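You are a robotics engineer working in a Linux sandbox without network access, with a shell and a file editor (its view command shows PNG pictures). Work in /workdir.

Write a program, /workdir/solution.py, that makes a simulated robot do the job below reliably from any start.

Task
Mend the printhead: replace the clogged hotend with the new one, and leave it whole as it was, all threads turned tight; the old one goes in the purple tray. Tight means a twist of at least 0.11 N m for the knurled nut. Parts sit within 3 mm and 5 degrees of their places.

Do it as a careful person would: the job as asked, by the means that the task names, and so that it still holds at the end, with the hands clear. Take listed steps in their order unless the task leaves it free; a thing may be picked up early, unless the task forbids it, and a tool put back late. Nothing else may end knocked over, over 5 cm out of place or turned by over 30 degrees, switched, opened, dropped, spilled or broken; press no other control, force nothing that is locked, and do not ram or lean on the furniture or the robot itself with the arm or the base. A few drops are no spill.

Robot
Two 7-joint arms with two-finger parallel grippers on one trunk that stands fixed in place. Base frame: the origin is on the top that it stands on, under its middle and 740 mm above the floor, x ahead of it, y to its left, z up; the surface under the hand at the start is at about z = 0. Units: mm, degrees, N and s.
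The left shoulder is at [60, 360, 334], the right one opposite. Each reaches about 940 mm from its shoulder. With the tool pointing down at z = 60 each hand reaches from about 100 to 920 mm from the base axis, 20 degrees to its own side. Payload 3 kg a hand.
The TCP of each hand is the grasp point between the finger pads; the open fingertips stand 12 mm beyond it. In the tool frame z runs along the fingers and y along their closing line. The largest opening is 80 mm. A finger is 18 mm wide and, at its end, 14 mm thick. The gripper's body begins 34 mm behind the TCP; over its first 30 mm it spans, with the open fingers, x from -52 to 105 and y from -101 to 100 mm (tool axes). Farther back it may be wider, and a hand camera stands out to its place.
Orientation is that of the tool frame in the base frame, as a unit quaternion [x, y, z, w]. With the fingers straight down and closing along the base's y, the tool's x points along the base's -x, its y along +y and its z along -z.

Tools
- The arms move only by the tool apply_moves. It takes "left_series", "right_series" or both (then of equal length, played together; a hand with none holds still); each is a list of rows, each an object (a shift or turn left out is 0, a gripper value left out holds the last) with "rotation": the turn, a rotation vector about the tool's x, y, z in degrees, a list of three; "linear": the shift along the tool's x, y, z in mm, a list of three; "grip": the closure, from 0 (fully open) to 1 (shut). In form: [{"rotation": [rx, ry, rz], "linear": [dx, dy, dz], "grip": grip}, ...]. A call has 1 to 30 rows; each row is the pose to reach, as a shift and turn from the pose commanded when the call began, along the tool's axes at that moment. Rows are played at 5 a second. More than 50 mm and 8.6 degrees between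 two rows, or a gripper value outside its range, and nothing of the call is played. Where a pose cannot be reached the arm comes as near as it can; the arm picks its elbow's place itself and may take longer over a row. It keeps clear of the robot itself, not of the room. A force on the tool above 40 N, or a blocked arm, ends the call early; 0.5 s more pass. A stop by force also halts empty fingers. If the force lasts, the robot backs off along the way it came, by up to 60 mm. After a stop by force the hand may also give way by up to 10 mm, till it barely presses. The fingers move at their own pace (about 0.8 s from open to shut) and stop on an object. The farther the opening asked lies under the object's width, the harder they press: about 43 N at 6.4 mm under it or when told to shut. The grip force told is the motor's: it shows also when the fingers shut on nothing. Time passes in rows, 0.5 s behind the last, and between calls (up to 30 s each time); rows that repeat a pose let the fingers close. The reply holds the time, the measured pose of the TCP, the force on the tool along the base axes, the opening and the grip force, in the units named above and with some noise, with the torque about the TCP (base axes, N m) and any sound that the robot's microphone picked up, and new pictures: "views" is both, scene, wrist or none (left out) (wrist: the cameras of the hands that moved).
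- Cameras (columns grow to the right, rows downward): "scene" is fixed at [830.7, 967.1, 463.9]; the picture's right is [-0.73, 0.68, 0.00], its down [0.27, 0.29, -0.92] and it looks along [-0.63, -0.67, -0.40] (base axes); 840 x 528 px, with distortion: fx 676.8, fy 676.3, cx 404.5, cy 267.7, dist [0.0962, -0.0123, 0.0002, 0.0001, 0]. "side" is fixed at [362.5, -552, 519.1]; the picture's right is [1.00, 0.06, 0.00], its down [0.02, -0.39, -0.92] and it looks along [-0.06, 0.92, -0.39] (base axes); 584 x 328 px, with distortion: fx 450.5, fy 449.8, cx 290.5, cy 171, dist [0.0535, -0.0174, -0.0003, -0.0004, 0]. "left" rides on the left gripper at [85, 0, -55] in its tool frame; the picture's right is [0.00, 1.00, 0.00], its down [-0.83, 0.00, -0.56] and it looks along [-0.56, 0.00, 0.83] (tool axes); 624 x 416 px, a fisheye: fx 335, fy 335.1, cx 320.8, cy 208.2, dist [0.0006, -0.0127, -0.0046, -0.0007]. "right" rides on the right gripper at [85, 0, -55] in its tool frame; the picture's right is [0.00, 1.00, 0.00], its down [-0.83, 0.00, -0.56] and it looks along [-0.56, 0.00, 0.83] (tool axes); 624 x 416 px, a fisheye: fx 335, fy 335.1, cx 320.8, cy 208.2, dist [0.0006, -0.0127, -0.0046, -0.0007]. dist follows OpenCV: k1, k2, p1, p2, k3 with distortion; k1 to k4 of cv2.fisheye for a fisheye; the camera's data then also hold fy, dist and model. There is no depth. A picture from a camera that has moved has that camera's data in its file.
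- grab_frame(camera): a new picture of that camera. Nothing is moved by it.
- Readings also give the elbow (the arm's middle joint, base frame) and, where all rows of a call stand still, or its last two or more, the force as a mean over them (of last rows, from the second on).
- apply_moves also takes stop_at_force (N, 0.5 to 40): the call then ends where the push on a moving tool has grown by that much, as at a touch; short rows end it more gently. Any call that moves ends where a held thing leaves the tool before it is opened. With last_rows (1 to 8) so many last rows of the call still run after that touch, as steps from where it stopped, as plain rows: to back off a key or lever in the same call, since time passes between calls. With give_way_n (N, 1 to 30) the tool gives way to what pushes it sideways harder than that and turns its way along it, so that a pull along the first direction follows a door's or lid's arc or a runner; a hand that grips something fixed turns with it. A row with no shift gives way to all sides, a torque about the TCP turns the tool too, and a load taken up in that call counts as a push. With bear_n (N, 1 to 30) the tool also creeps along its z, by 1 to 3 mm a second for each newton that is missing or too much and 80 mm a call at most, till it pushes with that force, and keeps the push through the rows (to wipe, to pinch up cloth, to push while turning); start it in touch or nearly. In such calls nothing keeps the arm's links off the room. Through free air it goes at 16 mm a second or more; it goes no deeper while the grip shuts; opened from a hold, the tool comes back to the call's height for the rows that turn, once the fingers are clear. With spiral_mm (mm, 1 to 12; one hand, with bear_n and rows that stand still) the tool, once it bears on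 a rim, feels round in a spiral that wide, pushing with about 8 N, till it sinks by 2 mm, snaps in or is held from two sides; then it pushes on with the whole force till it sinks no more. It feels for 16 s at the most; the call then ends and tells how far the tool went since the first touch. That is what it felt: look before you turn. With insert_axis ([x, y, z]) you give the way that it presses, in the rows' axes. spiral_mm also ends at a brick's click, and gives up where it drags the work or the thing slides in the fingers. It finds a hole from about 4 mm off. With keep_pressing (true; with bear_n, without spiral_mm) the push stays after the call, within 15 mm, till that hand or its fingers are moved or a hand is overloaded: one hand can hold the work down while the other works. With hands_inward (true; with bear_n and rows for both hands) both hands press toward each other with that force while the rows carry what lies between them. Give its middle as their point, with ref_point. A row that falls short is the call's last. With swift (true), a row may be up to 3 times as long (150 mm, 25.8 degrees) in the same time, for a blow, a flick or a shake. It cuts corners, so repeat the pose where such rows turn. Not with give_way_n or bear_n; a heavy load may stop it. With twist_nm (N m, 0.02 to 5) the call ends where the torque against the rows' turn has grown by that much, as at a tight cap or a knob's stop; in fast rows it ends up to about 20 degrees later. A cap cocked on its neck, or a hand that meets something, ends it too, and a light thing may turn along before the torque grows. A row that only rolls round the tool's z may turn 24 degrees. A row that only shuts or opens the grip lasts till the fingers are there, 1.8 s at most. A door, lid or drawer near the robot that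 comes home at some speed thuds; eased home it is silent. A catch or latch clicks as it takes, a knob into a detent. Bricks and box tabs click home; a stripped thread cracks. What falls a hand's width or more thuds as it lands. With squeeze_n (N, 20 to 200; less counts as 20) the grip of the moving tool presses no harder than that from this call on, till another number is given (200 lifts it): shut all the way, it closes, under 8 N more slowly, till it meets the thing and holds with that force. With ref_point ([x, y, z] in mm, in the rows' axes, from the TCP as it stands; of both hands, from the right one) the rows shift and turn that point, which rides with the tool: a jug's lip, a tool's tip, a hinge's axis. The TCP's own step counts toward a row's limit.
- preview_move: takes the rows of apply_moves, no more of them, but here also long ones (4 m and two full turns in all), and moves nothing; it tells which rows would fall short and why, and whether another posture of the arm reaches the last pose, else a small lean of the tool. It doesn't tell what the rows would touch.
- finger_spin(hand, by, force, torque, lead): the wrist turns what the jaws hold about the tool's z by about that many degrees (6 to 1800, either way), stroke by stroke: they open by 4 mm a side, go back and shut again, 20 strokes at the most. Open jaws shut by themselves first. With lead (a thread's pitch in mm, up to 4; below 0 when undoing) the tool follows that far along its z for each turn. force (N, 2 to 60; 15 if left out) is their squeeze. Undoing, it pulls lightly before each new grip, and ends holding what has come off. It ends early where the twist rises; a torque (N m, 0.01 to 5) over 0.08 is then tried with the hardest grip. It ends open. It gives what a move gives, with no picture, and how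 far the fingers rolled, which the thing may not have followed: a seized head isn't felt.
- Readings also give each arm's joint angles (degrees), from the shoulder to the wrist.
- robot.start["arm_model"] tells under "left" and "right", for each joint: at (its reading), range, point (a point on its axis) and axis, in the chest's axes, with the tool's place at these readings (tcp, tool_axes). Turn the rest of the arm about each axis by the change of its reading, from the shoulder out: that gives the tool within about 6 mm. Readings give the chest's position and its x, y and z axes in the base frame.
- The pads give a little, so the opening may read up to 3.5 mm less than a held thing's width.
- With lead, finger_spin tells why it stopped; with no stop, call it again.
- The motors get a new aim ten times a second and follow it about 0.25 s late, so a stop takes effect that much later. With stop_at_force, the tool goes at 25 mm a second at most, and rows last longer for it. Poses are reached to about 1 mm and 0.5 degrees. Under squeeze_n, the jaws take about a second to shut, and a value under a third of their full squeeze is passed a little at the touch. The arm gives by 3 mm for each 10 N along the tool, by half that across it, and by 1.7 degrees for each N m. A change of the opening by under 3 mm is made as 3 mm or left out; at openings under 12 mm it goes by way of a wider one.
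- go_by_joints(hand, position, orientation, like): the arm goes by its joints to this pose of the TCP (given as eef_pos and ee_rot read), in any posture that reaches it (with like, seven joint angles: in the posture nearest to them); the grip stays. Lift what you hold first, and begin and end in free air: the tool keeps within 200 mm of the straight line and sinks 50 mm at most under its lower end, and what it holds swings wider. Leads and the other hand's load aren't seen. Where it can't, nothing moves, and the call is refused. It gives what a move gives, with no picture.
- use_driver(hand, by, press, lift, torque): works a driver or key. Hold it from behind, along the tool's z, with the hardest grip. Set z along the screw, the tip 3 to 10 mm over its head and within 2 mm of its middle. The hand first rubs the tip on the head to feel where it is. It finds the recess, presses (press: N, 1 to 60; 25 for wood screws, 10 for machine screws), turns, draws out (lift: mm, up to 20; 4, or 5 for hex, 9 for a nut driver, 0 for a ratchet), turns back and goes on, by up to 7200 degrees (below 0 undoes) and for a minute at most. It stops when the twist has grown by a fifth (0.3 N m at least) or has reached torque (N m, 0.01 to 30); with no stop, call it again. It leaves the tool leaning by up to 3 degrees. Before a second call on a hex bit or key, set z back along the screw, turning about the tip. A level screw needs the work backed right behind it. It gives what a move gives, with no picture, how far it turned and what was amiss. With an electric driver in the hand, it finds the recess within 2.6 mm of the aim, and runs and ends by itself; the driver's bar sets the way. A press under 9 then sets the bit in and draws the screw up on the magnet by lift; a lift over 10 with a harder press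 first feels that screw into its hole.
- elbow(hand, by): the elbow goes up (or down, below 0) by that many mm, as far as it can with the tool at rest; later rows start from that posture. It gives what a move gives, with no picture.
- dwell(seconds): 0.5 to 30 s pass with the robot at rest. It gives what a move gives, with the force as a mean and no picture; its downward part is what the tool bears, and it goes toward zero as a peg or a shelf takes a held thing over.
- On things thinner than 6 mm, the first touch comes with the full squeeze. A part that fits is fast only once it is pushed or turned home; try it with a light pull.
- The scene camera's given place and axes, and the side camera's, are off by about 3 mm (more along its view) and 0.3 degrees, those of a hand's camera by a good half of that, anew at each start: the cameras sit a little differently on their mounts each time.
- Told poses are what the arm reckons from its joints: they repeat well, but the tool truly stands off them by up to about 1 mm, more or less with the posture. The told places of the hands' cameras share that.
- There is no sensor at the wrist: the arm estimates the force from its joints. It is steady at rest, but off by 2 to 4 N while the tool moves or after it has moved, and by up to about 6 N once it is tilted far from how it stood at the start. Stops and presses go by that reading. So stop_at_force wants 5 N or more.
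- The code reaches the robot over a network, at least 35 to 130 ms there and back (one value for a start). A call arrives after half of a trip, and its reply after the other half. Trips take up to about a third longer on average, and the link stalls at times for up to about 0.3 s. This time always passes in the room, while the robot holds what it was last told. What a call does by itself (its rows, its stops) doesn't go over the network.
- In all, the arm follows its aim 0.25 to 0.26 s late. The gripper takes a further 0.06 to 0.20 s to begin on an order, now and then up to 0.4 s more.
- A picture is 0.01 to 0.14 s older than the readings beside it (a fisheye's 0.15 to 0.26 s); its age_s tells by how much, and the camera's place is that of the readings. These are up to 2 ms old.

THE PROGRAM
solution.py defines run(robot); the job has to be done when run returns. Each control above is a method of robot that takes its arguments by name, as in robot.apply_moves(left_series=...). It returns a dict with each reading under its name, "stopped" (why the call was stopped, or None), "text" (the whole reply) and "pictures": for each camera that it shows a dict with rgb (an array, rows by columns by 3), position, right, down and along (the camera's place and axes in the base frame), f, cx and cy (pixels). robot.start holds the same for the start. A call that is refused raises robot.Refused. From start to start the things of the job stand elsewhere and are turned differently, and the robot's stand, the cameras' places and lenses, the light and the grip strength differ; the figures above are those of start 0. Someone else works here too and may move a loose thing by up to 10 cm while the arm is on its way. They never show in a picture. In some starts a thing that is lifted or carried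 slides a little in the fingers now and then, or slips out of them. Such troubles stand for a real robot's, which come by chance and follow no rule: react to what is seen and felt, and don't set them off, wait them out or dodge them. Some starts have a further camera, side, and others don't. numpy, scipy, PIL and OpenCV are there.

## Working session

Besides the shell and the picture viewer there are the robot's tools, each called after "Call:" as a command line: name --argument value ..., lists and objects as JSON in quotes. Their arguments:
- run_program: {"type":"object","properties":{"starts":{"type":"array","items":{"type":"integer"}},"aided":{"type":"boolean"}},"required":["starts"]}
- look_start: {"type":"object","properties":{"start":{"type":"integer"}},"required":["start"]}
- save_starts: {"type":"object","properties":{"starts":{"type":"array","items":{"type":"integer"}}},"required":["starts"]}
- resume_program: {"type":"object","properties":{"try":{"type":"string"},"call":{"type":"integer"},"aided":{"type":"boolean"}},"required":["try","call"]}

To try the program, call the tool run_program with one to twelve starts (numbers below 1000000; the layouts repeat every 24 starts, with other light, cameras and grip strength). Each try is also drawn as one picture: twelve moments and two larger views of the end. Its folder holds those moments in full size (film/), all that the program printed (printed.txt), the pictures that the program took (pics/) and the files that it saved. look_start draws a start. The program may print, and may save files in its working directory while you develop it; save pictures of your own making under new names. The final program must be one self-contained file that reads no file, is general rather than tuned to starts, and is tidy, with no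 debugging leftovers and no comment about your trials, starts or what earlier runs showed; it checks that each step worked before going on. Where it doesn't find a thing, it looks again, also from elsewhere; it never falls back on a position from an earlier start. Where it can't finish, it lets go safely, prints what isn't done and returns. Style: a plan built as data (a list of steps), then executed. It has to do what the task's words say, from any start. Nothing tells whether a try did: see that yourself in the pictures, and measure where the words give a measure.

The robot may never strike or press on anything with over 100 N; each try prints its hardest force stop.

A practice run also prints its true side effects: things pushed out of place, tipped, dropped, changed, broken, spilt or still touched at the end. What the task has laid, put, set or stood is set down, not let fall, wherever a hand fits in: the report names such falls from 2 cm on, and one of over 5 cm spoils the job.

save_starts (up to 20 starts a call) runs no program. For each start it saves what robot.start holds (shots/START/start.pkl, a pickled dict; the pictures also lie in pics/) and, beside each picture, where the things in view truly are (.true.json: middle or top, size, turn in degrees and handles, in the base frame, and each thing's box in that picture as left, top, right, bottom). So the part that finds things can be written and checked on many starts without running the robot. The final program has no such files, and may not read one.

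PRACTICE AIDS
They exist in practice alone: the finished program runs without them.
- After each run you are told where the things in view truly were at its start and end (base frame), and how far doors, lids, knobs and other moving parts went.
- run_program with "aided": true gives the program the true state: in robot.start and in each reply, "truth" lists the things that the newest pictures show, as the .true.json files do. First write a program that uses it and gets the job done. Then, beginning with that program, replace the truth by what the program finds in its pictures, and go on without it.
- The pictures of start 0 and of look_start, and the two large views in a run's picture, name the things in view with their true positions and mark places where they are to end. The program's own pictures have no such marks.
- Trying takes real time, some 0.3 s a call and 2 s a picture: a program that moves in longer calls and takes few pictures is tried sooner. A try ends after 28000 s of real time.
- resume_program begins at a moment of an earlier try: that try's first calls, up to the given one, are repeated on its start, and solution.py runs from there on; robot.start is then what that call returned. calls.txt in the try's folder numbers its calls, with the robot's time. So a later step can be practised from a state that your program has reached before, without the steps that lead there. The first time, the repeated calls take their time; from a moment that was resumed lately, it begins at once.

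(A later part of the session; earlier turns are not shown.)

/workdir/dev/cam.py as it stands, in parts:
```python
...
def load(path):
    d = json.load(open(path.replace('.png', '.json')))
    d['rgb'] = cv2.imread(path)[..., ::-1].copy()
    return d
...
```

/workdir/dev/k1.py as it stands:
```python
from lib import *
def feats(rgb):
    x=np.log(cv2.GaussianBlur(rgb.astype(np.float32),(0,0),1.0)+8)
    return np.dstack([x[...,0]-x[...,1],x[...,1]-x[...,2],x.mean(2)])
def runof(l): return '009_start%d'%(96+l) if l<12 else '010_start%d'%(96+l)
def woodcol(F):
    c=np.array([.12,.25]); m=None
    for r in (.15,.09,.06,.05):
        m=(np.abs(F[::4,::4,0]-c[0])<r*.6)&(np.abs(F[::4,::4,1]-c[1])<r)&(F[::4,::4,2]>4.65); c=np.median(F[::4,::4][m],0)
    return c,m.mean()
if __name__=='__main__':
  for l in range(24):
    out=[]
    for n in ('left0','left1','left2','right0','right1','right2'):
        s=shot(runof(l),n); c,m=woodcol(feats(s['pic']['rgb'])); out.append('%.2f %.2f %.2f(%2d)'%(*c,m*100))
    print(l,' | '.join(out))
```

```bash
cd /workdir; cat dev/kin.py dev/base.py; cat dev/e6.py 2>/dev/null | head -150
```

```text
import numpy as np
from scipy.spatial.transform import Rotation as Rot
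def rz(a): return Rot.from_euler('z', a, degrees=True).as_matrix()
def ry(a): return Rot.from_euler('y', a, degrees=True).as_matrix()
def rx(a): return Rot.from_euler('x', a, degrees=True).as_matrix()
def down(yaw, tilt=0.0): return rz(yaw) @ np.diag([-1., 1., -1.]) @ ry(tilt)
def unit(v): return v / (np.linalg.norm(v, axis=-1, keepdims=True) + 1e-12)
def dot(a, b): return (a * b).sum(-1)
def angle(a, b, axis): return np.degrees(np.arctan2(dot(np.cross(a, b), axis), dot(a, b)))
LO = np.array([-164, -99, -164, 6, -164, -33, -209.]); HI = np.array([164, 99, 164, 174, 164, 179, 119.])
def fk(model, q):
    """joint points, axes, tcp, R in base frame"""
    P = np.array(model['point'] + [model['tcp']], float); A = np.array(model['axis'], float); R = np.array(model['tool_axes'], float).T
    for i in range(6, -1, -1):
        T = Rot.from_rotvec(unit(A[i]) * (q[i] - model['at'][i]), degrees=True).as_matrix()
        P[i + 1:] = (P[i + 1:] - P[i]) @ T.T + P[i]; A[i + 1:] = A[i + 1:] @ T.T; R = T @ R
    return P + [0, 0, 334], A, R
def ik(hand, p, R, j7=np.arange(-208., 119, 2)):
    m = np.array([1, -1, 1.]) if hand == 'left' else np.ones(3)
    p = np.asarray(p, float) * m; R = m[:, None] * R * m
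    S = np.array([60, -360, 334.]); z = R[:, 2]; up = np.array([0, 0, 1.])
    j7 = np.tile(j7, 4); n = len(j7) // 4
    sw = np.repeat([1, -1, 1, -1], n)[:, None]; ss = np.repeat([1, 1, -1, -1], n)[:, None]
    t = np.radians(j7)[:, None]
    out = -np.cos(t) * R[:, 0] + np.sin(t) * R[:, 1]
    W = p - 207 * z - 88 * out; a6 = np.cross(out, z)
    d = W - S; L = np.linalg.norm(d, axis=1, keepdims=True); d = d / L
    a, b = np.hypot(316, 82.5), np.hypot(384, 82.5)
    with np.errstate(invalid='ignore'):
        at_w = np.arccos((L * L + b * b - a * a) / (2 * L * b)) + np.arctan2(82.5, 384)
        at_s = np.arccos((L * L + a * a - b * b) / (2 * L * a)) + np.arctan2(82.5, 316)
        e = d - dot(d, a6)[:, None] * a6; c = np.cos(at_w) / np.linalg.norm(e, axis=1, keepdims=True); e = unit(e)
        f = c * e + sw * np.sqrt(1 - c * c) * np.cross(a6, e)
    a4 = unit(np.cross(d, f)); u = np.cos(at_s) * d + np.sin(at_s) * np.cross(d, a4)
    a2 = ss * unit(np.cross(up, u))
    q = np.stack([angle([0, 1., 0], a2, up), angle(up, u, a2), angle(a2, a4, u), np.degrees(at_w + at_s)[:, 0], angle(a4, a6, f), angle(f, z, a6), j7], 1)
    E = S + 316 * u + 82.5 * np.cross(a4, u)
    ok = ((q >= LO) & (q <= HI)).all(1)
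    return q[ok], E[ok] * m, W[ok] * m
import numpy as np, cv2, json, pickle, time, os
from scipy.spatial.transform import Rotation as Rot
START = int(os.getcwd().split('start')[-1].split('_')[0]) if 'start' in os.getcwd() else -1
LOG = open('log.txt', 'a')
def log(*a):
    print(*a, file=LOG, flush=True)
def rz(a): return Rot.from_euler('z', a, degrees=True).as_matrix()
def ry(a): return Rot.from_euler('y', a, degrees=True).as_matrix()
def rx(a): return Rot.from_euler('x', a, degrees=True).as_matrix()
def down(yaw, tilt=0.0):
    """tool pointing down; yaw 0: tool x = -base x. tilt about tool y"""
    return rz(yaw) @ np.diag([-1., 1., -1.]) @ ry(tilt)
def tr(rep, *names):
    return [(x['name'], x.get('centre'), x.get('yaw'), x.get('tilt')) for x in rep.get('truth', []) if x['name'] in names]
OFF = {'head carriage': 24, 'neck clamp': 20, 'cooling duct': -29, 'fan shroud': 0, 'head fan': 0, 'fan grille': 0, 'clogged hotend': -3.5}
def head(rep):
    T = rep['truth']; c = [t for t in T if t['name'] == 'head carriage'][0]
    H = rz(c['yaw']); O = np.array(c['centre']) - H @ [0, OFF['head carriage'], 0]
    os_ = [np.array(t['centre']) - H @ [0, OFF[t['name']], 0] for t in T if t['name'] in OFF]
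    os_ = [o for o in os_ if np.hypot(*(o - O)[:2]) < 1.5]
    O = np.mean(os_, 0); O[2] = 0
    return O, H, c['yaw']

class Arm:
    def __init__(s, robot, hand):
        s.r, s.h = robot, hand; s.t = time.time(); s.n = 0
        s.take(robot.start, 'start')
    def take(s, rep, what=''):
        s.rep = rep; s.n += 1
        s.p = np.array(rep[s.h + '_eef_pos'], float)
        s.R = Rot.from_quat(rep[s.h + '_ee_rot']).as_matrix()
        s.F = np.array(rep[s.h + '_contact_force'], float)
        s.w = rep[s.h + '_grip_width']; s.q = np.array(rep[s.h + '_joint angles'])
        t = time.time()
        extra = [l for l in rep['text'].split('\n') if not l.startswith(('left_', 'right_', 'chest', 'clock', 'left joints', 'right joints'))]
        log('%6.1f %4.0fs %-10s' % (rep['clock'], t - s.t, what), s.p, 'F', s.F, 'M', rep[s.h + '_moment'], 'w', s.w, rep[s.h + '_grip_force'], 'q', s.q.round().astype(int).tolist(), *extra); s.t = t
        return rep
    def rows(s, rows, what='rows', **kw):
        return s.take(s.r.apply_moves(**{s.h + '_series': rows}, **kw), what)
    def go(s, p=None, R=None, grip=None, step=40., hold=0, via=(), what='go', **kw):
        p = s.p if p is None else np.array(p, float); R = s.R if R is None else R
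        pts = []; a, A = s.p, s.R
        for b, B in list(via) + [(p, R)]:
            b = np.array(b, float); rv = Rot.from_matrix(A.T @ B).as_rotvec(degrees=True)
            n = max(1, int(np.ceil(max(np.linalg.norm(b - a) / step, np.linalg.norm(rv) / 8.3))))
            pts += [(a + (b - a) * k / n, A @ Rot.from_rotvec(rv * k / n, degrees=True).as_matrix()) for k in range(1, n + 1)]
            a, A = b, B
        pts += [pts[-1]] * hold
        while pts:
            rows = [{'linear': (s.R.T @ (q - s.p)).tolist(), 'rotation': Rot.from_matrix(s.R.T @ Q).as_rotvec(degrees=True).tolist()} for q, Q in pts[:30]]
            pts = pts[30:]
            if grip is not None:
                for r in rows: r['grip'] = grip
            rep = s.rows(rows, what, **kw)
            if rep['stopped']: break
        log('        err', (s.p - p).round(2), Rot.from_matrix(R.T @ s.R).as_rotvec(degrees=True).round(2))
        return rep
    def width(s, w, **kw):
        return s.rows([{'grip': 1 - w / 80}], 'grip %.0f' % w, **kw)
    def snap(s, name='', cam=None):
        rep = s.r.grab_frame(camera=cam or s.h); pic = rep['pictures'][cam or s.h]
        pickle.dump(dict(pic=pic, p=s.p, R=s.R, w=s.w, q=s.q, truth=rep.get('truth'), name=name), open('shot_%s.pkl' % name, 'wb'))
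        log('        snap', name)
        return rep
def run(robot):
    var = START // 24 % 4
    r = [220, 250, 280, 305][var]
    a = Arm(robot, 'left'); az = 30
    S = np.array([60, 360, 0.]); u = rz(az)[:, 0]; v = rz(az)[:, 1]
    P = lambda r, z, s=0: S + r * u + s * v + [0, 0, z]
    def joints(p, R, like, what='joints'):
        log('        like', np.round(like).astype(int).tolist())
        try:
            a.take(robot.go_by_joints(hand='left', position=list(map(float, p)), orientation=Rot.from_matrix(R).as_quat().tolist(), like=list(map(float, like))), what)
            log('        err', (a.p - p).round(2), Rot.from_matrix(R.T @ a.R).as_rotvec(degrees=True).round(2))
        except robot.Refused as e:
            log('REFUSED', e)
    def roll(t):
        n = int(np.ceil(abs(t) / 24)); p = a.p.copy()
        a.rows([{'rotation': [0, 0, t * (i + 1) / n]} for i in range(n)], 'roll %d' % t); log('        moved', (a.p - p).round(2), 'tilt', a.R[:2, 2].round(3))
    def posture(p, R, flipped):
        Q, E, W = ik('left', p, R)
        if flipped: c = np.abs(np.abs(Q[:, 4]) - 150) + 0.3 * np.abs(Q[:, 2]) + 1000 * (Q[:, 1] < 0) + 0.1 * np.abs(Q[:, 6] + 45)
        else: c = np.abs(Q[:, 4]) + np.abs(Q[:, 2])
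        return Q[np.argmin(c)]
    R0 = down(az); joints(P(400, 250), R0, posture(P(400, 250), R0, 0))
    a.go(P(r, 130), R0, what='naive'); a.go(P(r, 105), what='naive'); roll(-100); roll(200); roll(-100); a.go(P(r, 60), R0); a.go(P(r, 130), R0)
    joints(P(380, 200), R0, posture(P(380, 200), R0, 0))
    R1 = down(az + 100 * (1 if var % 2 else -1))
    q = posture(P(r, 125), R1, 1); joints(P(r, 125), R1, q, 'flip')
    a.go(P(r, 105), R1)
    sg = 1 if a.q[6] < -45 else -1
    roll(-sg * 100); roll(sg * 100); roll(a.q[6] - 90); roll(260); roll(-260)
    a.rows([{'rotation': [0, 0, 24 * i]} for i in list(range(1, 11)) + list(range(9, -1, -1))], 'stroke')
    a.rows([{'rotation': [0, 0, 24 * i]} for i in list(range(1, 11)) + list(range(9, -1, -1))], 'stroke')
    joints(P(r, 125), R1, q, 'flip')
    a.go(P(r, 60), R1, step=10); a.go(P(r, 130), R1, step=10); a.go(P(r - 25, 125, 25), R1); a.go(P(r + 20, 115, -25), R1); a.go(P(r, 125), R1)
    joints(P(420, 70, 100), R1, posture(P(420, 70, 100), R1, 0), 'normal')
    joints(P(r, 125), R1, q, 'flip')
    a.go(P(r + 60, 40, 150), R1); a.go(P(r + 60, 13, 150), R1); a.go(P(r, 125), R1)
    rr = [125, 140, 165, 190][var]
    q = posture(P(rr, 80), R0 @ rz(180), 1); joints(P(rr, 80), R0 @ rz(180), q, 'near'); a.go(P(rr, 12)); a.go(P(rr, 80))
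    q = posture(P(rr, 80), R0, 1); joints(P(rr, 80), R0, q, 'near'); a.go(P(rr, 12)); a.go(P(rr, 80))
    print('done', a.rep['clock'])
```

```bash
cd /workdir; cat dev/e4.py; echo ------; cat dev/e5.py; echo -----; tail -n 40 runs/006_start4/log.txt | cut -c1-260; tail -n 12 runs/006_start4/calls.txt | cut -c1-200; cat dev/shots.py dev/lay.py dev/r1.py
```

```text
PARTS = ('head carriage', 'knurled nut', 'fan grille', 'head fan', 'fan shroud', 'neck clamp', 'cooling duct', 'clogged hotend', 'new hotend')
def run(robot):
    var = START // 24 % 4
    a = Arm(robot, 'right')
    O, H, yaw = head(robot.start)
    W = lambda x, y, z: O + H @ np.array([x, y, z], float)
    def relocate():
        nonlocal O, H, yaw
        O, H, yaw = head(a.rep); log('        head', O.round(1), yaw)
    a.go(W(0, 0, 160), down(yaw - 90), via=[([381, -557, 360], a.R), (W(0, 0, 340), down(yaw - 90))]); a.snap('h0')
    a.go(W(0, 0, 150), down(yaw)); a.snap('h1')
    a.go(W(0, 0, 150), down(yaw + 70)); a.snap('h2')
    spots = iter([(500, -200), (545, -175), (480, -280), (600, -130), (520, -110), (740, -330), (680, -410)])
    def park(name, zt):
        x, y = next(spots); R = down(yaw - 90) if name[:3] != 'nut' else a.R
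        a.go([x, y, zt + 25], R, via=[([x, y, a.p[2]], R)]); a.snap(name + '_held')
        log(tr(a.rep, *PARTS))
        a.go([x, y, zt + 0.3], step=15); a.width(min(80, a.w + 14))
        a.go([x, y, 70]); a.snap(name + '_parked'); log(tr(a.rep, *PARTS))
    for k, (nx, ny) in enumerate([(20, -20), (-20, 20)]):
        relocate()
        a.go(W(nx, ny, 130), grip=1 - 28 / 80, via=[([a.p[0], a.p[1], 130], a.R)])
        turn = 100 - a.q[6]; n = int(abs(turn) // 24) + 1
        a.rows([{'rotation': [0, 0, turn * (i + 1) / n]} for i in range(n)], 'wind')
        a.go(W(nx, ny, 105.5), step=15); a.snap('nut%d_open' % k)
        S = 288; z0 = 105.5
        for j in range(9):
            g = 1 - (15 if var % 2 == 0 else 16.5) / 80
            dz = -0.7 * S / 360
            rows = [{'grip': g}] + [{'rotation': [0, 0, -24 * i], 'linear': [0, 0, dz * i / 12]} for i in range(1, 13)]
            if j < 8:
                rows += [dict(rows[-1], grip=1 - 25 / 80)]
                nb = 12 if var < 2 else 8
                rows += [{'rotation': [0, 0, -S + S * i / nb], 'linear': [0, 0, dz if j < 7 else 0]} for i in range(1, nb + 1)]
            try:
                a.rows(rows, 'stroke', swift=var >= 2)
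            except robot.Refused as e:
                log('refused', e); print('refused', e); return
            log(tr(a.rep, 'knurled nut', 'head carriage'))
        a.snap('nut%d_undone' % k)
        a.go(a.p + [0, 0, 15], step=5, stop_at_force=6); log(tr(a.rep, 'knurled nut', 'head carriage')); a.snap('nut%d_lifted' % k)
        a.go(a.p + [0, 0, 10], down(yaw - 90))
        park('nut%d' % k, 13.5)
    for name, y, zb, zt, w in [('grille', 0, 84, 96.7, 50), ('fan', 0, 69, 82.5, 50), ('shroud', 0, 59, 71.8, 53), ('duct', -23, 45, 67.7, 52), ('clamp', 20, 45, 67.7, 52)]:
        relocate(); R = down(yaw - 90)
        a.go(W(0, y, 150), R, via=[([a.p[0], a.p[1], 150], a.R)], grip=1 - (w + 10) / 80); a.snap(name + '_top')
        if name in ('duct', 'shroud'):
            a.go(W(0, 0, 140), down(yaw + (0 if var % 2 else -180), 20 if var < 2 else 0)); a.snap(name + '_top2'); a.go(W(0, y, 150), R)
        a.go(W(0, y, zt + 5)); a.go(W(0, y, zt - (3 if name == 'clamp' else 0)), step=3, stop_at_force=5)
        if a.rep['stopped']: a.go(W(0, y, zt))
        a.width(w - 4); a.snap(name + '_grip')
        a.go(W(0, y, zt + 101 - zb + 8), step=12, stop_at_force=10); a.snap(name + '_lifted')
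        park(name, zt - zb)
    relocate()
    a.go(W(0, 0, 135), down(yaw - 90), via=[([a.p[0], a.p[1], 135], a.R)], grip=1 - 30 / 80); a.snap('hot0')
    a.go(W(0, -10, 125), down(yaw - 90, 25)); a.snap('hot1')
    a.go(W(0, 0, 125), down(yaw, 0)); a.snap('hot2')
    a.go(W(0, 0, 125), down(yaw - 90, 0))
    a.go(W(0, 0, 72)); a.go(W(0, 0, 52), step=2, stop_at_force=5); a.snap('probe'); log(tr(a.rep, *PARTS))
    a.go(W(0, 0, 125))
    print('done', a.rep['clock'])
------
def run(robot):
    var = START // 24 % 4
    a = Arm(robot, 'right')
    O, H, yaw = head(robot.start)
    W = lambda x, y, z: O + H @ np.array([x, y, z], float)
    def T(): log('        ', [(t[2], t[3]) + tuple(t[1]) for t in tr(a.rep, 'head carriage', 'knurled nut')][::2])
    def roll(deg, step=24, hold=0, grip=None, dz=0, **kw):
        n = int(np.ceil(abs(deg) / step))
        rows = [{'rotation': [0, 0, deg * (i + 1) / n], 'linear': [0, 0, (0.7 * deg / 360 + dz) * (i + 1) / n]} for i in range(n)]
        rows += [dict(rows[-1])] * hold
        if grip: rows = [{'grip': 1 - grip / 80}] + rows
        a.rows(rows, 'roll %d' % deg, **kw); T()
    a.go(W(20, -20, 130), down(yaw - 90), via=[([381, -557, 360], a.R), (W(20, -20, 340), down(yaw - 90))], grip=1 - 26 / 80)
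    a.go(W(20, -20, 105.5), step=15); T()
    if var == 0:
        a.width(15)
        for k in range(6): roll(-3, hold=2)
        roll(-30)
        roll(20)
        for k in range(22): roll(4, hold=2)
    if var == 1:
        roll(-100, grip=15); a.width(26)
        for tq in (0.15, 0.15, 0.22, 0.3):
            a.take(robot.finger_spin(hand='right', by=200 if tq < 0.2 else 90, lead=0.7, force=15, torque=tq), 'spin %.2f' % tq); T()
    if var == 2:
        roll(-100, grip=15)
        roll(150, step=6, twist_nm=0.08)
        roll(40, step=2, twist_nm=0.08)
        a.width(26); T(); roll(-100)
        a.width(15)
        roll(60, step=2, twist_nm=0.15)
        a.width(26); T()
        a.width(15); roll(-60, step=2, twist_nm=0.05); roll(-30, step=2)
    if var == 3:
        roll(-100, grip=15)
        roll(80)
        a.width(12)
        for k in range(8): roll(10, step=5, bear_n=12); 
        a.width(26); T()
    print('done', a.rep['clock'])
-----
 223.8    3s go         [ 555.2 -370.4   66.8] F [-0.7 -1.2  0.3] M [0.2, -0.05, -0.02] w 62.1 0.0 q [-77, 65, 73, 131, -81, 62, 21] hardest press of base, trunk or arm so far: 37 N stops so far: 3, the hardest at 40 N stopped in row 3 (right hand): the force 
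        err [-0.01  0.55  2.1 ] [ 0.03 -0.11  0.  ]
 224.7    2s go         [ 555.6 -371.4   67.8] F [-0.5 -0.9 -0.9] M [0.1, 0.03, 0.01] w 62.1 0.0 q [-78, 65, 73, 131, -81, 62, 20] hardest press of base, trunk or arm so far: 37 N stops so far: 3, the hardest at 40 N
        err [ 0.39 -0.45  0.1 ] [-0.03  0.11 -0.  ]
 225.9    4s grip 48    [ 555.6 -371.3   67.7] F [-0.2 -1.  -0.9] M [0.07, 0.02, 0.01] w 51.4 23.4 q [-78, 65, 73, 131, -81, 62, 20] hardest press of base, trunk or arm so far: 37 N stops so far: 3, the hardest at 40 N
        snap clamp_grip
 229.3   15s go         [ 554.7 -371.1  131.7] F [-0.6 -1.  -1.8] M [0.2, -0.18, -0.12] w 51.4 24.0 q [-82, 62, 82, 132, -73, 66, 18] hardest press of base, trunk or arm so far: 37 N stops so far: 3, the hardest at 40 N
        err [-0.51 -0.15  0.  ] [0. 0. 0.]
        snap clamp_lifted
 231.6    9s go         [ 680.1 -410.    47.5] F [-1.1  0.  -1.4] M [0.05, -0.17, 0.06] w 51.4 23.1 q [-63, 73, 68, 104, -77, 66, 8] hardest press of base, trunk or arm so far: 37 N stops so far: 3, the hardest at 40 N
        err [ 0.1  0.  -0.2] [-0.05  0.22 -0.07]
        snap clamp_held
[('head carriage', [552.0, -373.0, 51.0], 117.0, 0), ('new hotend', [669.0, -227.0, 11.0], -63.0, 0), ('neck clamp', [680.0, -410.0, 32.0], 117.0, 0), ('cooling duct', [747.0, -332.0, 7.0], 112.0, 0), ('fan shroud', [544.0, -143.0, 12.0], 126.0, 16), ('head fa
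 232.7    5s go         [ 679.8 -409.5   22.6] F [-2.5 -0.5  4.8] M [0.18, -0.17, 0.16] w 51.4 24.0 q [-61, 74, 66, 103, -78, 64, 8] hardest press of base, trunk or arm so far: 37 N stops so far: 3, the hardest at 40 N
        err [-0.2  0.5 -0.4] [0. 0. 0.]
 233.9    3s grip 65    [ 679.8 -409.8   22.5] F [-0.2 -0.8 -0.1] M [0.16, -0.02, 0.18] w 65.5 0.0 q [-61, 74, 66, 103, -78, 64, 8] hardest press of base, trunk or arm so far: 37 N stops so far: 3, the hardest at 40 N
 234.9    2s go         [ 680.7 -411.    71. ] F [-0.2 -1.9 -1.3] M [0.18, -0.03, -0.15] w 65.5 0.0 q [-64, 71, 70, 105, -75, 67, 8] hardest press of base, trunk or arm so far: 37 N stops so far: 3, the hardest at 40 N
        err [ 0.7 -1.   1. ] [-0.   -0.    0.14]
        snap clamp_parked
[('head carriage', [552.0, -373.0, 51.0], 117.0, 0), ('new hotend', [669.0, -227.0, 11.0], -63.0, 0), ('neck clamp', [680.0, -410.0, 7.0], 117.0, 0), ('cooling duct', [747.0, -332.0, 7.0], 112.0, 0), ('fan shroud', [544.0, -143.0, 12.0], 126.0, 16), ('head fan
        head [ 573.1 -361.8    0. ] 117.0
 236.7    6s go         [ 572.2 -362.2  134.1] F [-0.2 -1.2 -1.2] M [0.34, -0.07, -0.01] w 30.4 0.2 q [-79, 62, 82, 129, -73, 67, 18] hardest press of base, trunk or arm so far: 37 N stops so far: 3, the hardest at 40 N
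        err [-0.93 -0.35 -0.9 ] [ 0.14 -0.08  0.07]
        snap hot0
 238.2    5s go         [ 582.3 -356.4  125.8] F [ 0.1 -1.8 -1.7] M [0.15, 0.07, -0.09] w 30.4 0.1 q [-58, 60, 74, 110, -59, 91, 14] hardest press of base, trunk or arm so far: 37 N stops so far: 3, the hardest at 40 N
        err [0.26 0.91 0.8 ] [-0.21 -0.35 -0.04]
        snap hot1
 241.3    8s go         [ 572.7 -361.6  124.4] F [-0.7 -0.8 -1.1] M [0.25, -0.04, -0.24] w 30.4 0.0 q [-79, 72, 84, 128, -80, 74, -71] hardest press of base, trunk or arm so far: 37 N stops so far: 3, the hardest at 40 N
        err [-0.43  0.25 -0.6 ] [-0.04  0.16 -0.48]
        snap hot2
 244.2    7s go         [ 573.3 -362.3  125. ] F [-0.8 -1.1 -0.7] M [0.04, -0.1, -0.15] w 30.4 0.2 q [-78, 66, 81, 128, -75, 69, 19] hardest press of base, trunk or arm so far: 37 N stops so far: 3, the hardest at 40 N
        err [ 0.17 -0.45  0.  ] [-0.16  0.2   0.65]
 245.2    3s go         [ 573.1 -361.    71.5] F [-0.9 -0.3 -0.7] M [0.11, -0.16, 0.06] w 30.4 0.0 q [-75, 68, 74, 127, -81, 65, 21] hardest press of base, trunk or arm so far: 37 N stops so far: 3, the hardest at 40 N
        err [-0.03  0.85 -0.5 ] [ 0.    0.   -0.25]
 247.4    6s go         [ 573.3 -362.    60.4] F [-0.6 -0.6  0. ] M [0.22, 0.1, 0.17] w 30.4 0.0 q [-74, 68, 73, 127, -82, 64, 21] hardest press of base, trunk or arm so far: 37 N stops so far: 3, the hardest at 40 N stopped in row 8 (right hand): the force on
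        err [ 0.17 -0.15  8.4 ] [-0.08 -0.14 -0.11]
        snap probe
[('head carriage', [552.0, -373.0, 51.0], 117.0, 0), ('new hotend', [669.0, -227.0, 11.0], -63.0, 0), ('neck clamp', [680.0, -410.0, 7.0], 117.0, 0), ('cooling duct', [747.0, -332.0, 7.0], 112.0, 0), ('fan shroud', [544.0, -143.0, 12.0], 126.0, 16), ('head fan
 248.6    6s go         [ 573.3 -362.   125.6] F [-0.2 -1.1 -2. ] M [0.18, 0.04, -0.14] w 30.4 0.1 q [-78, 65, 81, 129, -75, 68, 19] hardest press of base, trunk or arm so far: 37 N stops so far: 3, the hardest at 40 N
        err [ 0.17 -0.15  0.6 ] [0.11 0.03 0.11]
129 235.0 s grab_frame
130 236.7 s apply_moves
131 236.8 s grab_frame
132 238.2 s apply_moves
133 238.3 s grab_frame
134 241.3 s apply_moves
135 241.4 s grab_frame
136 244.2 s apply_moves
137 245.2 s apply_moves
138 247.4 s apply_moves
139 247.6 s grab_frame
140 248.6 s apply_moves
import sys,pickle,cv2,numpy as np
def shot(run,name): return pickle.load(open(f'/workdir/runs/{run}/shot_{name}.pkl','rb'))
def sheet(ims,names,cols,out='/tmp/m.png'):
    ims=[np.ascontiguousarray(i) for i in ims]
    for i,n in zip(ims,names): cv2.putText(i,str(n),(4,16),0,0.55,(255,255,0),1)
    h=max(i.shape[0] for i in ims); w=max(i.shape[1] for i in ims)
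    W=np.zeros((h*((len(ims)+cols-1)//cols),w*cols,3),np.uint8)
    for k,i in enumerate(ims): W[k//cols*h:k//cols*h+i.shape[0],k%cols*w:k%cols*w+i.shape[1]]=i
    cv2.imwrite(out,W[...,::-1])
def gam(im,g=0.65): return (255*(im/255.)**g).astype(np.uint8)
if __name__=='__main__':
    run,cols,sc,crop=sys.argv[1:5]; x0,y0,x1,y1=map(int,crop.split(','))
    names=sys.argv[5:]
    ims=[cv2.resize(gam(shot(n.split(':')[0] if ':' in n else run,n.split(':')[-1])['pic']['rgb'][y0:y1,x0:x1]),None,fx=float(sc),fy=float(sc),interpolation=cv2.INTER_CUBIC) for n in names]
    sheet(ims,names,int(cols))
import sys; sys.path.insert(0,'/workdir/dev')
from cam import *
import collections
for s in range(24):
    T=truth(s); d=collections.OrderedDict()
    for t in T: d.setdefault(t['name'],t)
    skip=('neck clamp','cooling duct','fan shroud','head fan','fan grille','clogged hotend')
    print(s, '; '.join('%s %s y%s%s'%(n[:14],[int(v) for v in (t.get('centre') or t.get('top'))[:2]],t.get('yaw'), '' if n in('head carriage','new hotend') else ' '+str([int(v) for v in t.get('size',[])])) for n,t in d.items() if n not in skip and 'nut' not in n))
from lib import *
from k1 import runof
CELL=10; LOW,HIGH=(-250,-900),(1050,900)
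def disc(r): return cv2.getStructuringElement(cv2.MORPH_ELLIPSE,(2*r+1,2*r+1))
def masks(v):
    t=cv2.GaussianBlur(v.tones,(0,0),.8)
    wood=((np.abs(t[...,0])<.075)&(t[...,1]>-.1)&(t[...,1]<.2)&(t[...,2]>-1.1)).astype(np.uint8)
    wood=cv2.morphologyEx(wood,cv2.MORPH_OPEN,disc(2))
    paper=((np.abs(t[...,0]+.1)<.09)&(t[...,1]<-.09)&(t[...,1]>-.4)&(t[...,2]>-.6)).astype(np.uint8)
    return wood,paper
if __name__=='__main__':
  ims=[]
  for l in (0,13,19,22):
    for n in ('left0','left2','right0','right1','right2'):
        v=view(shot(runof(l),n)); w,p=masks(v); im=gam(v.picture['rgb']).astype(float)
        im[w>0]=im[w>0]*.6+np.array([0,255,0])*.4; im[p>0]=im[p>0]*.6+np.array([255,0,0])*.4
        ims.append(cv2.resize(im.astype(np.uint8),None,fx=.6,fy=.6,interpolation=cv2.INTER_AREA))
  sheet(ims,range(20),5)
```

```bash
cd /workdir; python3 dev/lay.py; python3 - <<'E'
import json,glob
f=sorted(glob.glob('shots/4/pics/*scene*.true.json'))
print(f)
d=json.load(open(f[0]))
for t in (d if isinstance(d,list) else d.get('things',d)):
    print({k:v for k,v in t.items() if k!='box'})
E
```

```text
0 head carriage [350, 514] y-69.0; new hotend [226, 354] y117.0; purple tray [81, 166] y-138.0 [134, 104]; leaflet [522, 178] y-151.0 [420, 193, 265]; sun gear [293, -18] y-140.0 [35, 34, 38]
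1 head carriage [565, -240] y113.0; new hotend [436, -85] y-92.0; purple tray [336, 39] y-146.0 [134, 104]; leaflet [365, -383] y131.0 [420, 193, 265]
2 head carriage [242, 286] y-143.0; new hotend [48, 181] y-16.0; purple tray [190, 25] y-93.0 [134, 104]; leaflet [509, 417] y-101.0 [420, 193, 265]; sun gear [470, 45] y-95.0 [35, 34, 38]
3 head carriage [311, 512] y-107.0; new hotend [341, 315] y131.0; purple tray [81, 166] y-138.0 [134, 104]; leaflet [533, 275] y-142.0 [420, 193, 265]; sun gear [293, -18] y-140.0 [35, 34, 38]
4 head carriage [551, -374] y118.0; new hotend [669, -227] y-63.0; purple tray [378, -81] y132.0 [134, 104]; leaflet [360, -526] y142.0 [420, 193, 265]; sun gear [195, -293] y131.0 [35, 34, 38]
5 head carriage [468, -165] y-162.0; new hotend [379, 40] y178.0; purple tray [237, -11] y132.0 [134, 104]; leaflet [368, -399] y138.0 [420, 193, 265]
6 head carriage [290, 275] y-139.0; new hotend [225, 431] y-44.0; purple tray [81, 166] y-138.0 [134, 104]; leaflet [533, 142] y-143.0 [420, 193, 265]
7 head carriage [377, 428] y-149.0; new hotend [181, 377] y46.0; purple tray [81, 166] y-138.0 [134, 104]; leaflet [528, 164] y-142.0 [420, 193, 265]; sun gear [293, -18] y-140.0 [35, 34, 38]
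8 head carriage [634, -348] y119.0; new hotend [574, -146] y-131.0; purple tray [482, -23] y130.0 [134, 104]; leaflet [385, -492] y117.0 [420, 193, 265]; sun gear [195, -293] y131.0 [35, 34, 38]
9 head carriage [520, -214] y113.0; new hotend [403, 97] y89.0; purple tray [339, -54] y135.0 [134, 104]; leaflet [350, -363] y137.0 [420, 193, 265]
10 head carriage [689, -338] y-168.0; new hotend [534, -244] y-148.0; purple tray [463, -50] y37.0 [134, 104]; leaflet [347, -542] y144.0 [420, 193, 265]; sun gear [195, -293] y131.0 [35, 34, 38]
11 head carriage [326, 530] y-140.0; new hotend [240, 290] y-102.0; purple tray [81, 166] y-138.0 [134, 104]; leaflet [567, 211] y-151.0 [420, 193, 265]; sun gear [293, -18] y-140.0 [35, 34, 38]
12 head carriage [327, 393] y-106.0; new hotend [177, 436] y-57.0; purple tray [81, 166] y-138.0 [134, 104]; leaflet [541, 217] y-143.0 [420, 193, 265]; sun gear [293, -18] y-140.0 [35, 34, 38]
13 head carriage [436, -94] y-159.0; new hotend [339, 124] y-65.0; purple tray [202, 25] y132.0 [134, 104]; leaflet [356, -400] y129.0 [420, 193, 265]
14 head carriage [469, -296] y143.0; new hotend [325, 60] y-21.0; purple tray [237, -11] y132.0 [134, 104]; leaflet [343, -509] y143.0 [420, 193, 265]
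15 head carriage [583, -335] y163.0; new hotend [633, -115] y-50.0; purple tray [482, -32] y33.0 [134, 104]; leaflet [384, -553] y129.0 [420, 193, 265]; sun gear [195, -293] y131.0 [35, 34, 38]
16 head carriage [279, 223] y-90.0; new hotend [83, 186] y56.0; purple tray [190, -75] y-93.0 [134, 104]; leaflet [521, 209] y-77.0 [420, 193, 265]; sun gear [470, -55] y-95.0 [35, 34, 38]
17 head carriage [262, 189] y-64.0; new hotend [86, 205] y101.0; purple tray [190, -75] y-93.0 [134, 104]; leaflet [514, 303] y-83.0 [420, 193, 265]; sun gear [470, -55] y-94.0 [35, 34, 38]
18 head carriage [337, 385] y-171.0; new hotend [230, 545] y158.0; purple tray [180, 255] y152.0 [134, 104]; leaflet [793, -121] y45.0 [420, 193, 265]; blue mailer le [935, -408] yNone []; blue mailer tu [947, -275] yNone []; pipe clip [846, -578] y33.0 [54, 40, 16]; blue mailer li [1007, -336] yNone []
19 head carriage [321, 479] y-99.0; new hotend [166, 289] y-72.0; purple tray [81, 166] y-138.0 [134, 104]; leaflet [504, 187] y-117.0 [420, 193, 265]; sun gear [293, -18] y-140.0 [35, 34, 38]
20 head carriage [178, -92] y163.0; new hotend [263, 321] y56.0; purple tray [147, 180] y115.0 [134, 104]
21 head carriage [520, -200] y147.0; new hotend [396, -90] y-68.0; purple tray [237, -11] y132.0 [134, 104]; leaflet [384, -419] y140.0 [420, 193, 265]
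22 head carriage [705, -311] y144.0; new hotend [502, -215] y-164.0; purple tray [532, -83] y-57.0 [134, 104]; leaflet [366, -541] y145.0 [420, 193, 265]; sun gear [195, -293] y131.0 [35, 34, 38]
23 head carriage [621, -269] y94.0; new hotend [409, -258] y-35.0; purple tray [378, -81] y132.0 [134, 104]; leaflet [404, -536] y129.0 [420, 193, 265]; sun gear [195, -293] y131.0 [35, 34, 38]
['shots/4/pics/000_scene.true.json']
{'name': 'head carriage', 'centre': [551.0, -374.0, 51.0], 'size': [116.0, 156.0, 101.0], 'yaw': 118.0, 'tilt': 0, 'foot_top_z': [0.0, 101.0]}
{'name': 'new hotend', 'centre': [669.0, -227.0, 11.0], 'size': [22.0, 63.0, 22.0], 'yaw': -63.0, 'tilt': 0, 'foot_top_z': [0.0, 22.0]}
{'name': 'neck clamp', 'centre': [555.0, -372.0, 52.0], 'size': [52.0, 12.0, 14.0], 'yaw': 118.0, 'tilt': 0, 'foot_top_z': [45.0, 59.0]}
{'name': 'cooling duct', 'centre': [598.0, -349.0, 52.0], 'size': [52.0, 30.0, 14.0], 'yaw': 118.0, 'tilt': 0, 'foot_top_z': [45.0, 59.0]}
{'name': 'fan shroud', 'centre': [572.0, -363.0, 64.0], 'size': [53.0, 53.0, 10.0], 'yaw': 118.0, 'tilt': 0, 'foot_top_z': [59.0, 69.0]}
{'name': 'head fan', 'centre': [572.0, -363.0, 76.0], 'size': [50.0, 50.0, 15.0], 'yaw': 118.0, 'tilt': 0, 'foot_top_z': [69.0, 84.0]}
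{'name': 'fan grille', 'centre': [572.0, -363.0, 88.0], 'size': [50.0, 50.0, 8.0], 'yaw': 118.0, 'tilt': 0, 'foot_top_z': [84.0, 92.0]}
{'name': 'knurled nut', 'centre': [564.0, -390.0, 98.0], 'size': [18.0, 18.0, 12.0], 'yaw': 118.0, 'tilt': 0, 'foot_top_z': [92.0, 104.0]}
{'name': 'knurled nut', 'centre': [581.0, -336.0, 98.0], 'size': [18.0, 18.0, 12.0], 'yaw': 118.0, 'tilt': 0, 'foot_top_z': [92.0, 104.0]}
{'name': 'clogged hotend', 'centre': [576.0, -361.0, 45.0], 'size': [22.0, 63.0, 22.0], 'yaw': 118.0, 'tilt': 0, 'foot_top_z': [34.0, 56.0]}
{'name': 'purple tray', 'top': [378.0, -81.0, 4.0], 'size': [134.0, 104.0], 'yaw': 132.0}
{'name': 'leaflet', 'centre': [360.0, -526.0, 133.0], 'size': [420.0, 193.0, 265.0], 'yaw': 142.0, 'tilt': 0, 'foot_top_z': [0.0, 265.0]}
{'name': 'purple tray', 'centre': [378.0, -81.0, 14.0], 'size': [140.0, 110.0, 28.0], 'yaw': 132.0, 'tilt': 0, 'foot_top_z': [0.0, 28.0]}
{'name': 'sun gear', 'centre': [195.0, -293.0, 19.0], 'size': [35.0, 34.0, 38.0], 'yaw': 131.0, 'tilt': 0, 'foot_top_z': [0.0, 38.0]}
```

```bash
cd /workdir; python3 dev/shots.py 006_start4 3 1.6 140,60,500,330 hot0 hot1 hot2 probe clamp_top duct_top; cp /tmp/m.png /tmp/m1.png; ls runs/006_start4 runs/006_start4/film | head -80 | tr '\n' ' '
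```

```text
runs/006_start4: calls.txt film film.png log.txt pics printed.txt shot_clamp_grip.pkl shot_clamp_held.pkl shot_clamp_lifted.pkl shot_clamp_parked.pkl shot_clamp_top.pkl shot_duct_grip.pkl shot_duct_held.pkl shot_duct_lifted.pkl shot_duct_parked.pkl shot_duct_top.pkl shot_duct_top2.pkl shot_fan_grip.pkl shot_fan_held.pkl shot_fan_lifted.pkl shot_fan_parked.pkl shot_fan_top.pkl shot_grille_grip.pkl shot_grille_held.pkl shot_grille_lifted.pkl shot_grille_parked.pkl shot_grille_top.pkl shot_h0.pkl shot_h1.pkl shot_h2.pkl shot_hot0.pkl shot_hot1.pkl shot_hot2.pkl shot_nut0_held.pkl shot_nut0_lifted.pkl shot_nut0_open.pkl shot_nut0_parked.pkl shot_nut0_undone.pkl shot_nut1_held.pkl shot_nut1_lifted.pkl shot_nut1_open.pkl shot_nut1_parked.pkl shot_nut1_undone.pkl shot_probe.pkl shot_shroud_grip.pkl shot_shroud_held.pkl shot_shroud_lifted.pkl shot_shroud_parked.pkl shot_shroud_top.pkl shot_shroud_top2.pkl solution.py  runs/006_start4/film: 00_0s.png 01_21s.png 02_40s.png 03_59s.png 04_75s.png 05_92s.png 06_105s.png 07_124s.png 08_155s.png 09_185s.png 10_217s.png 11_249s.png 
```

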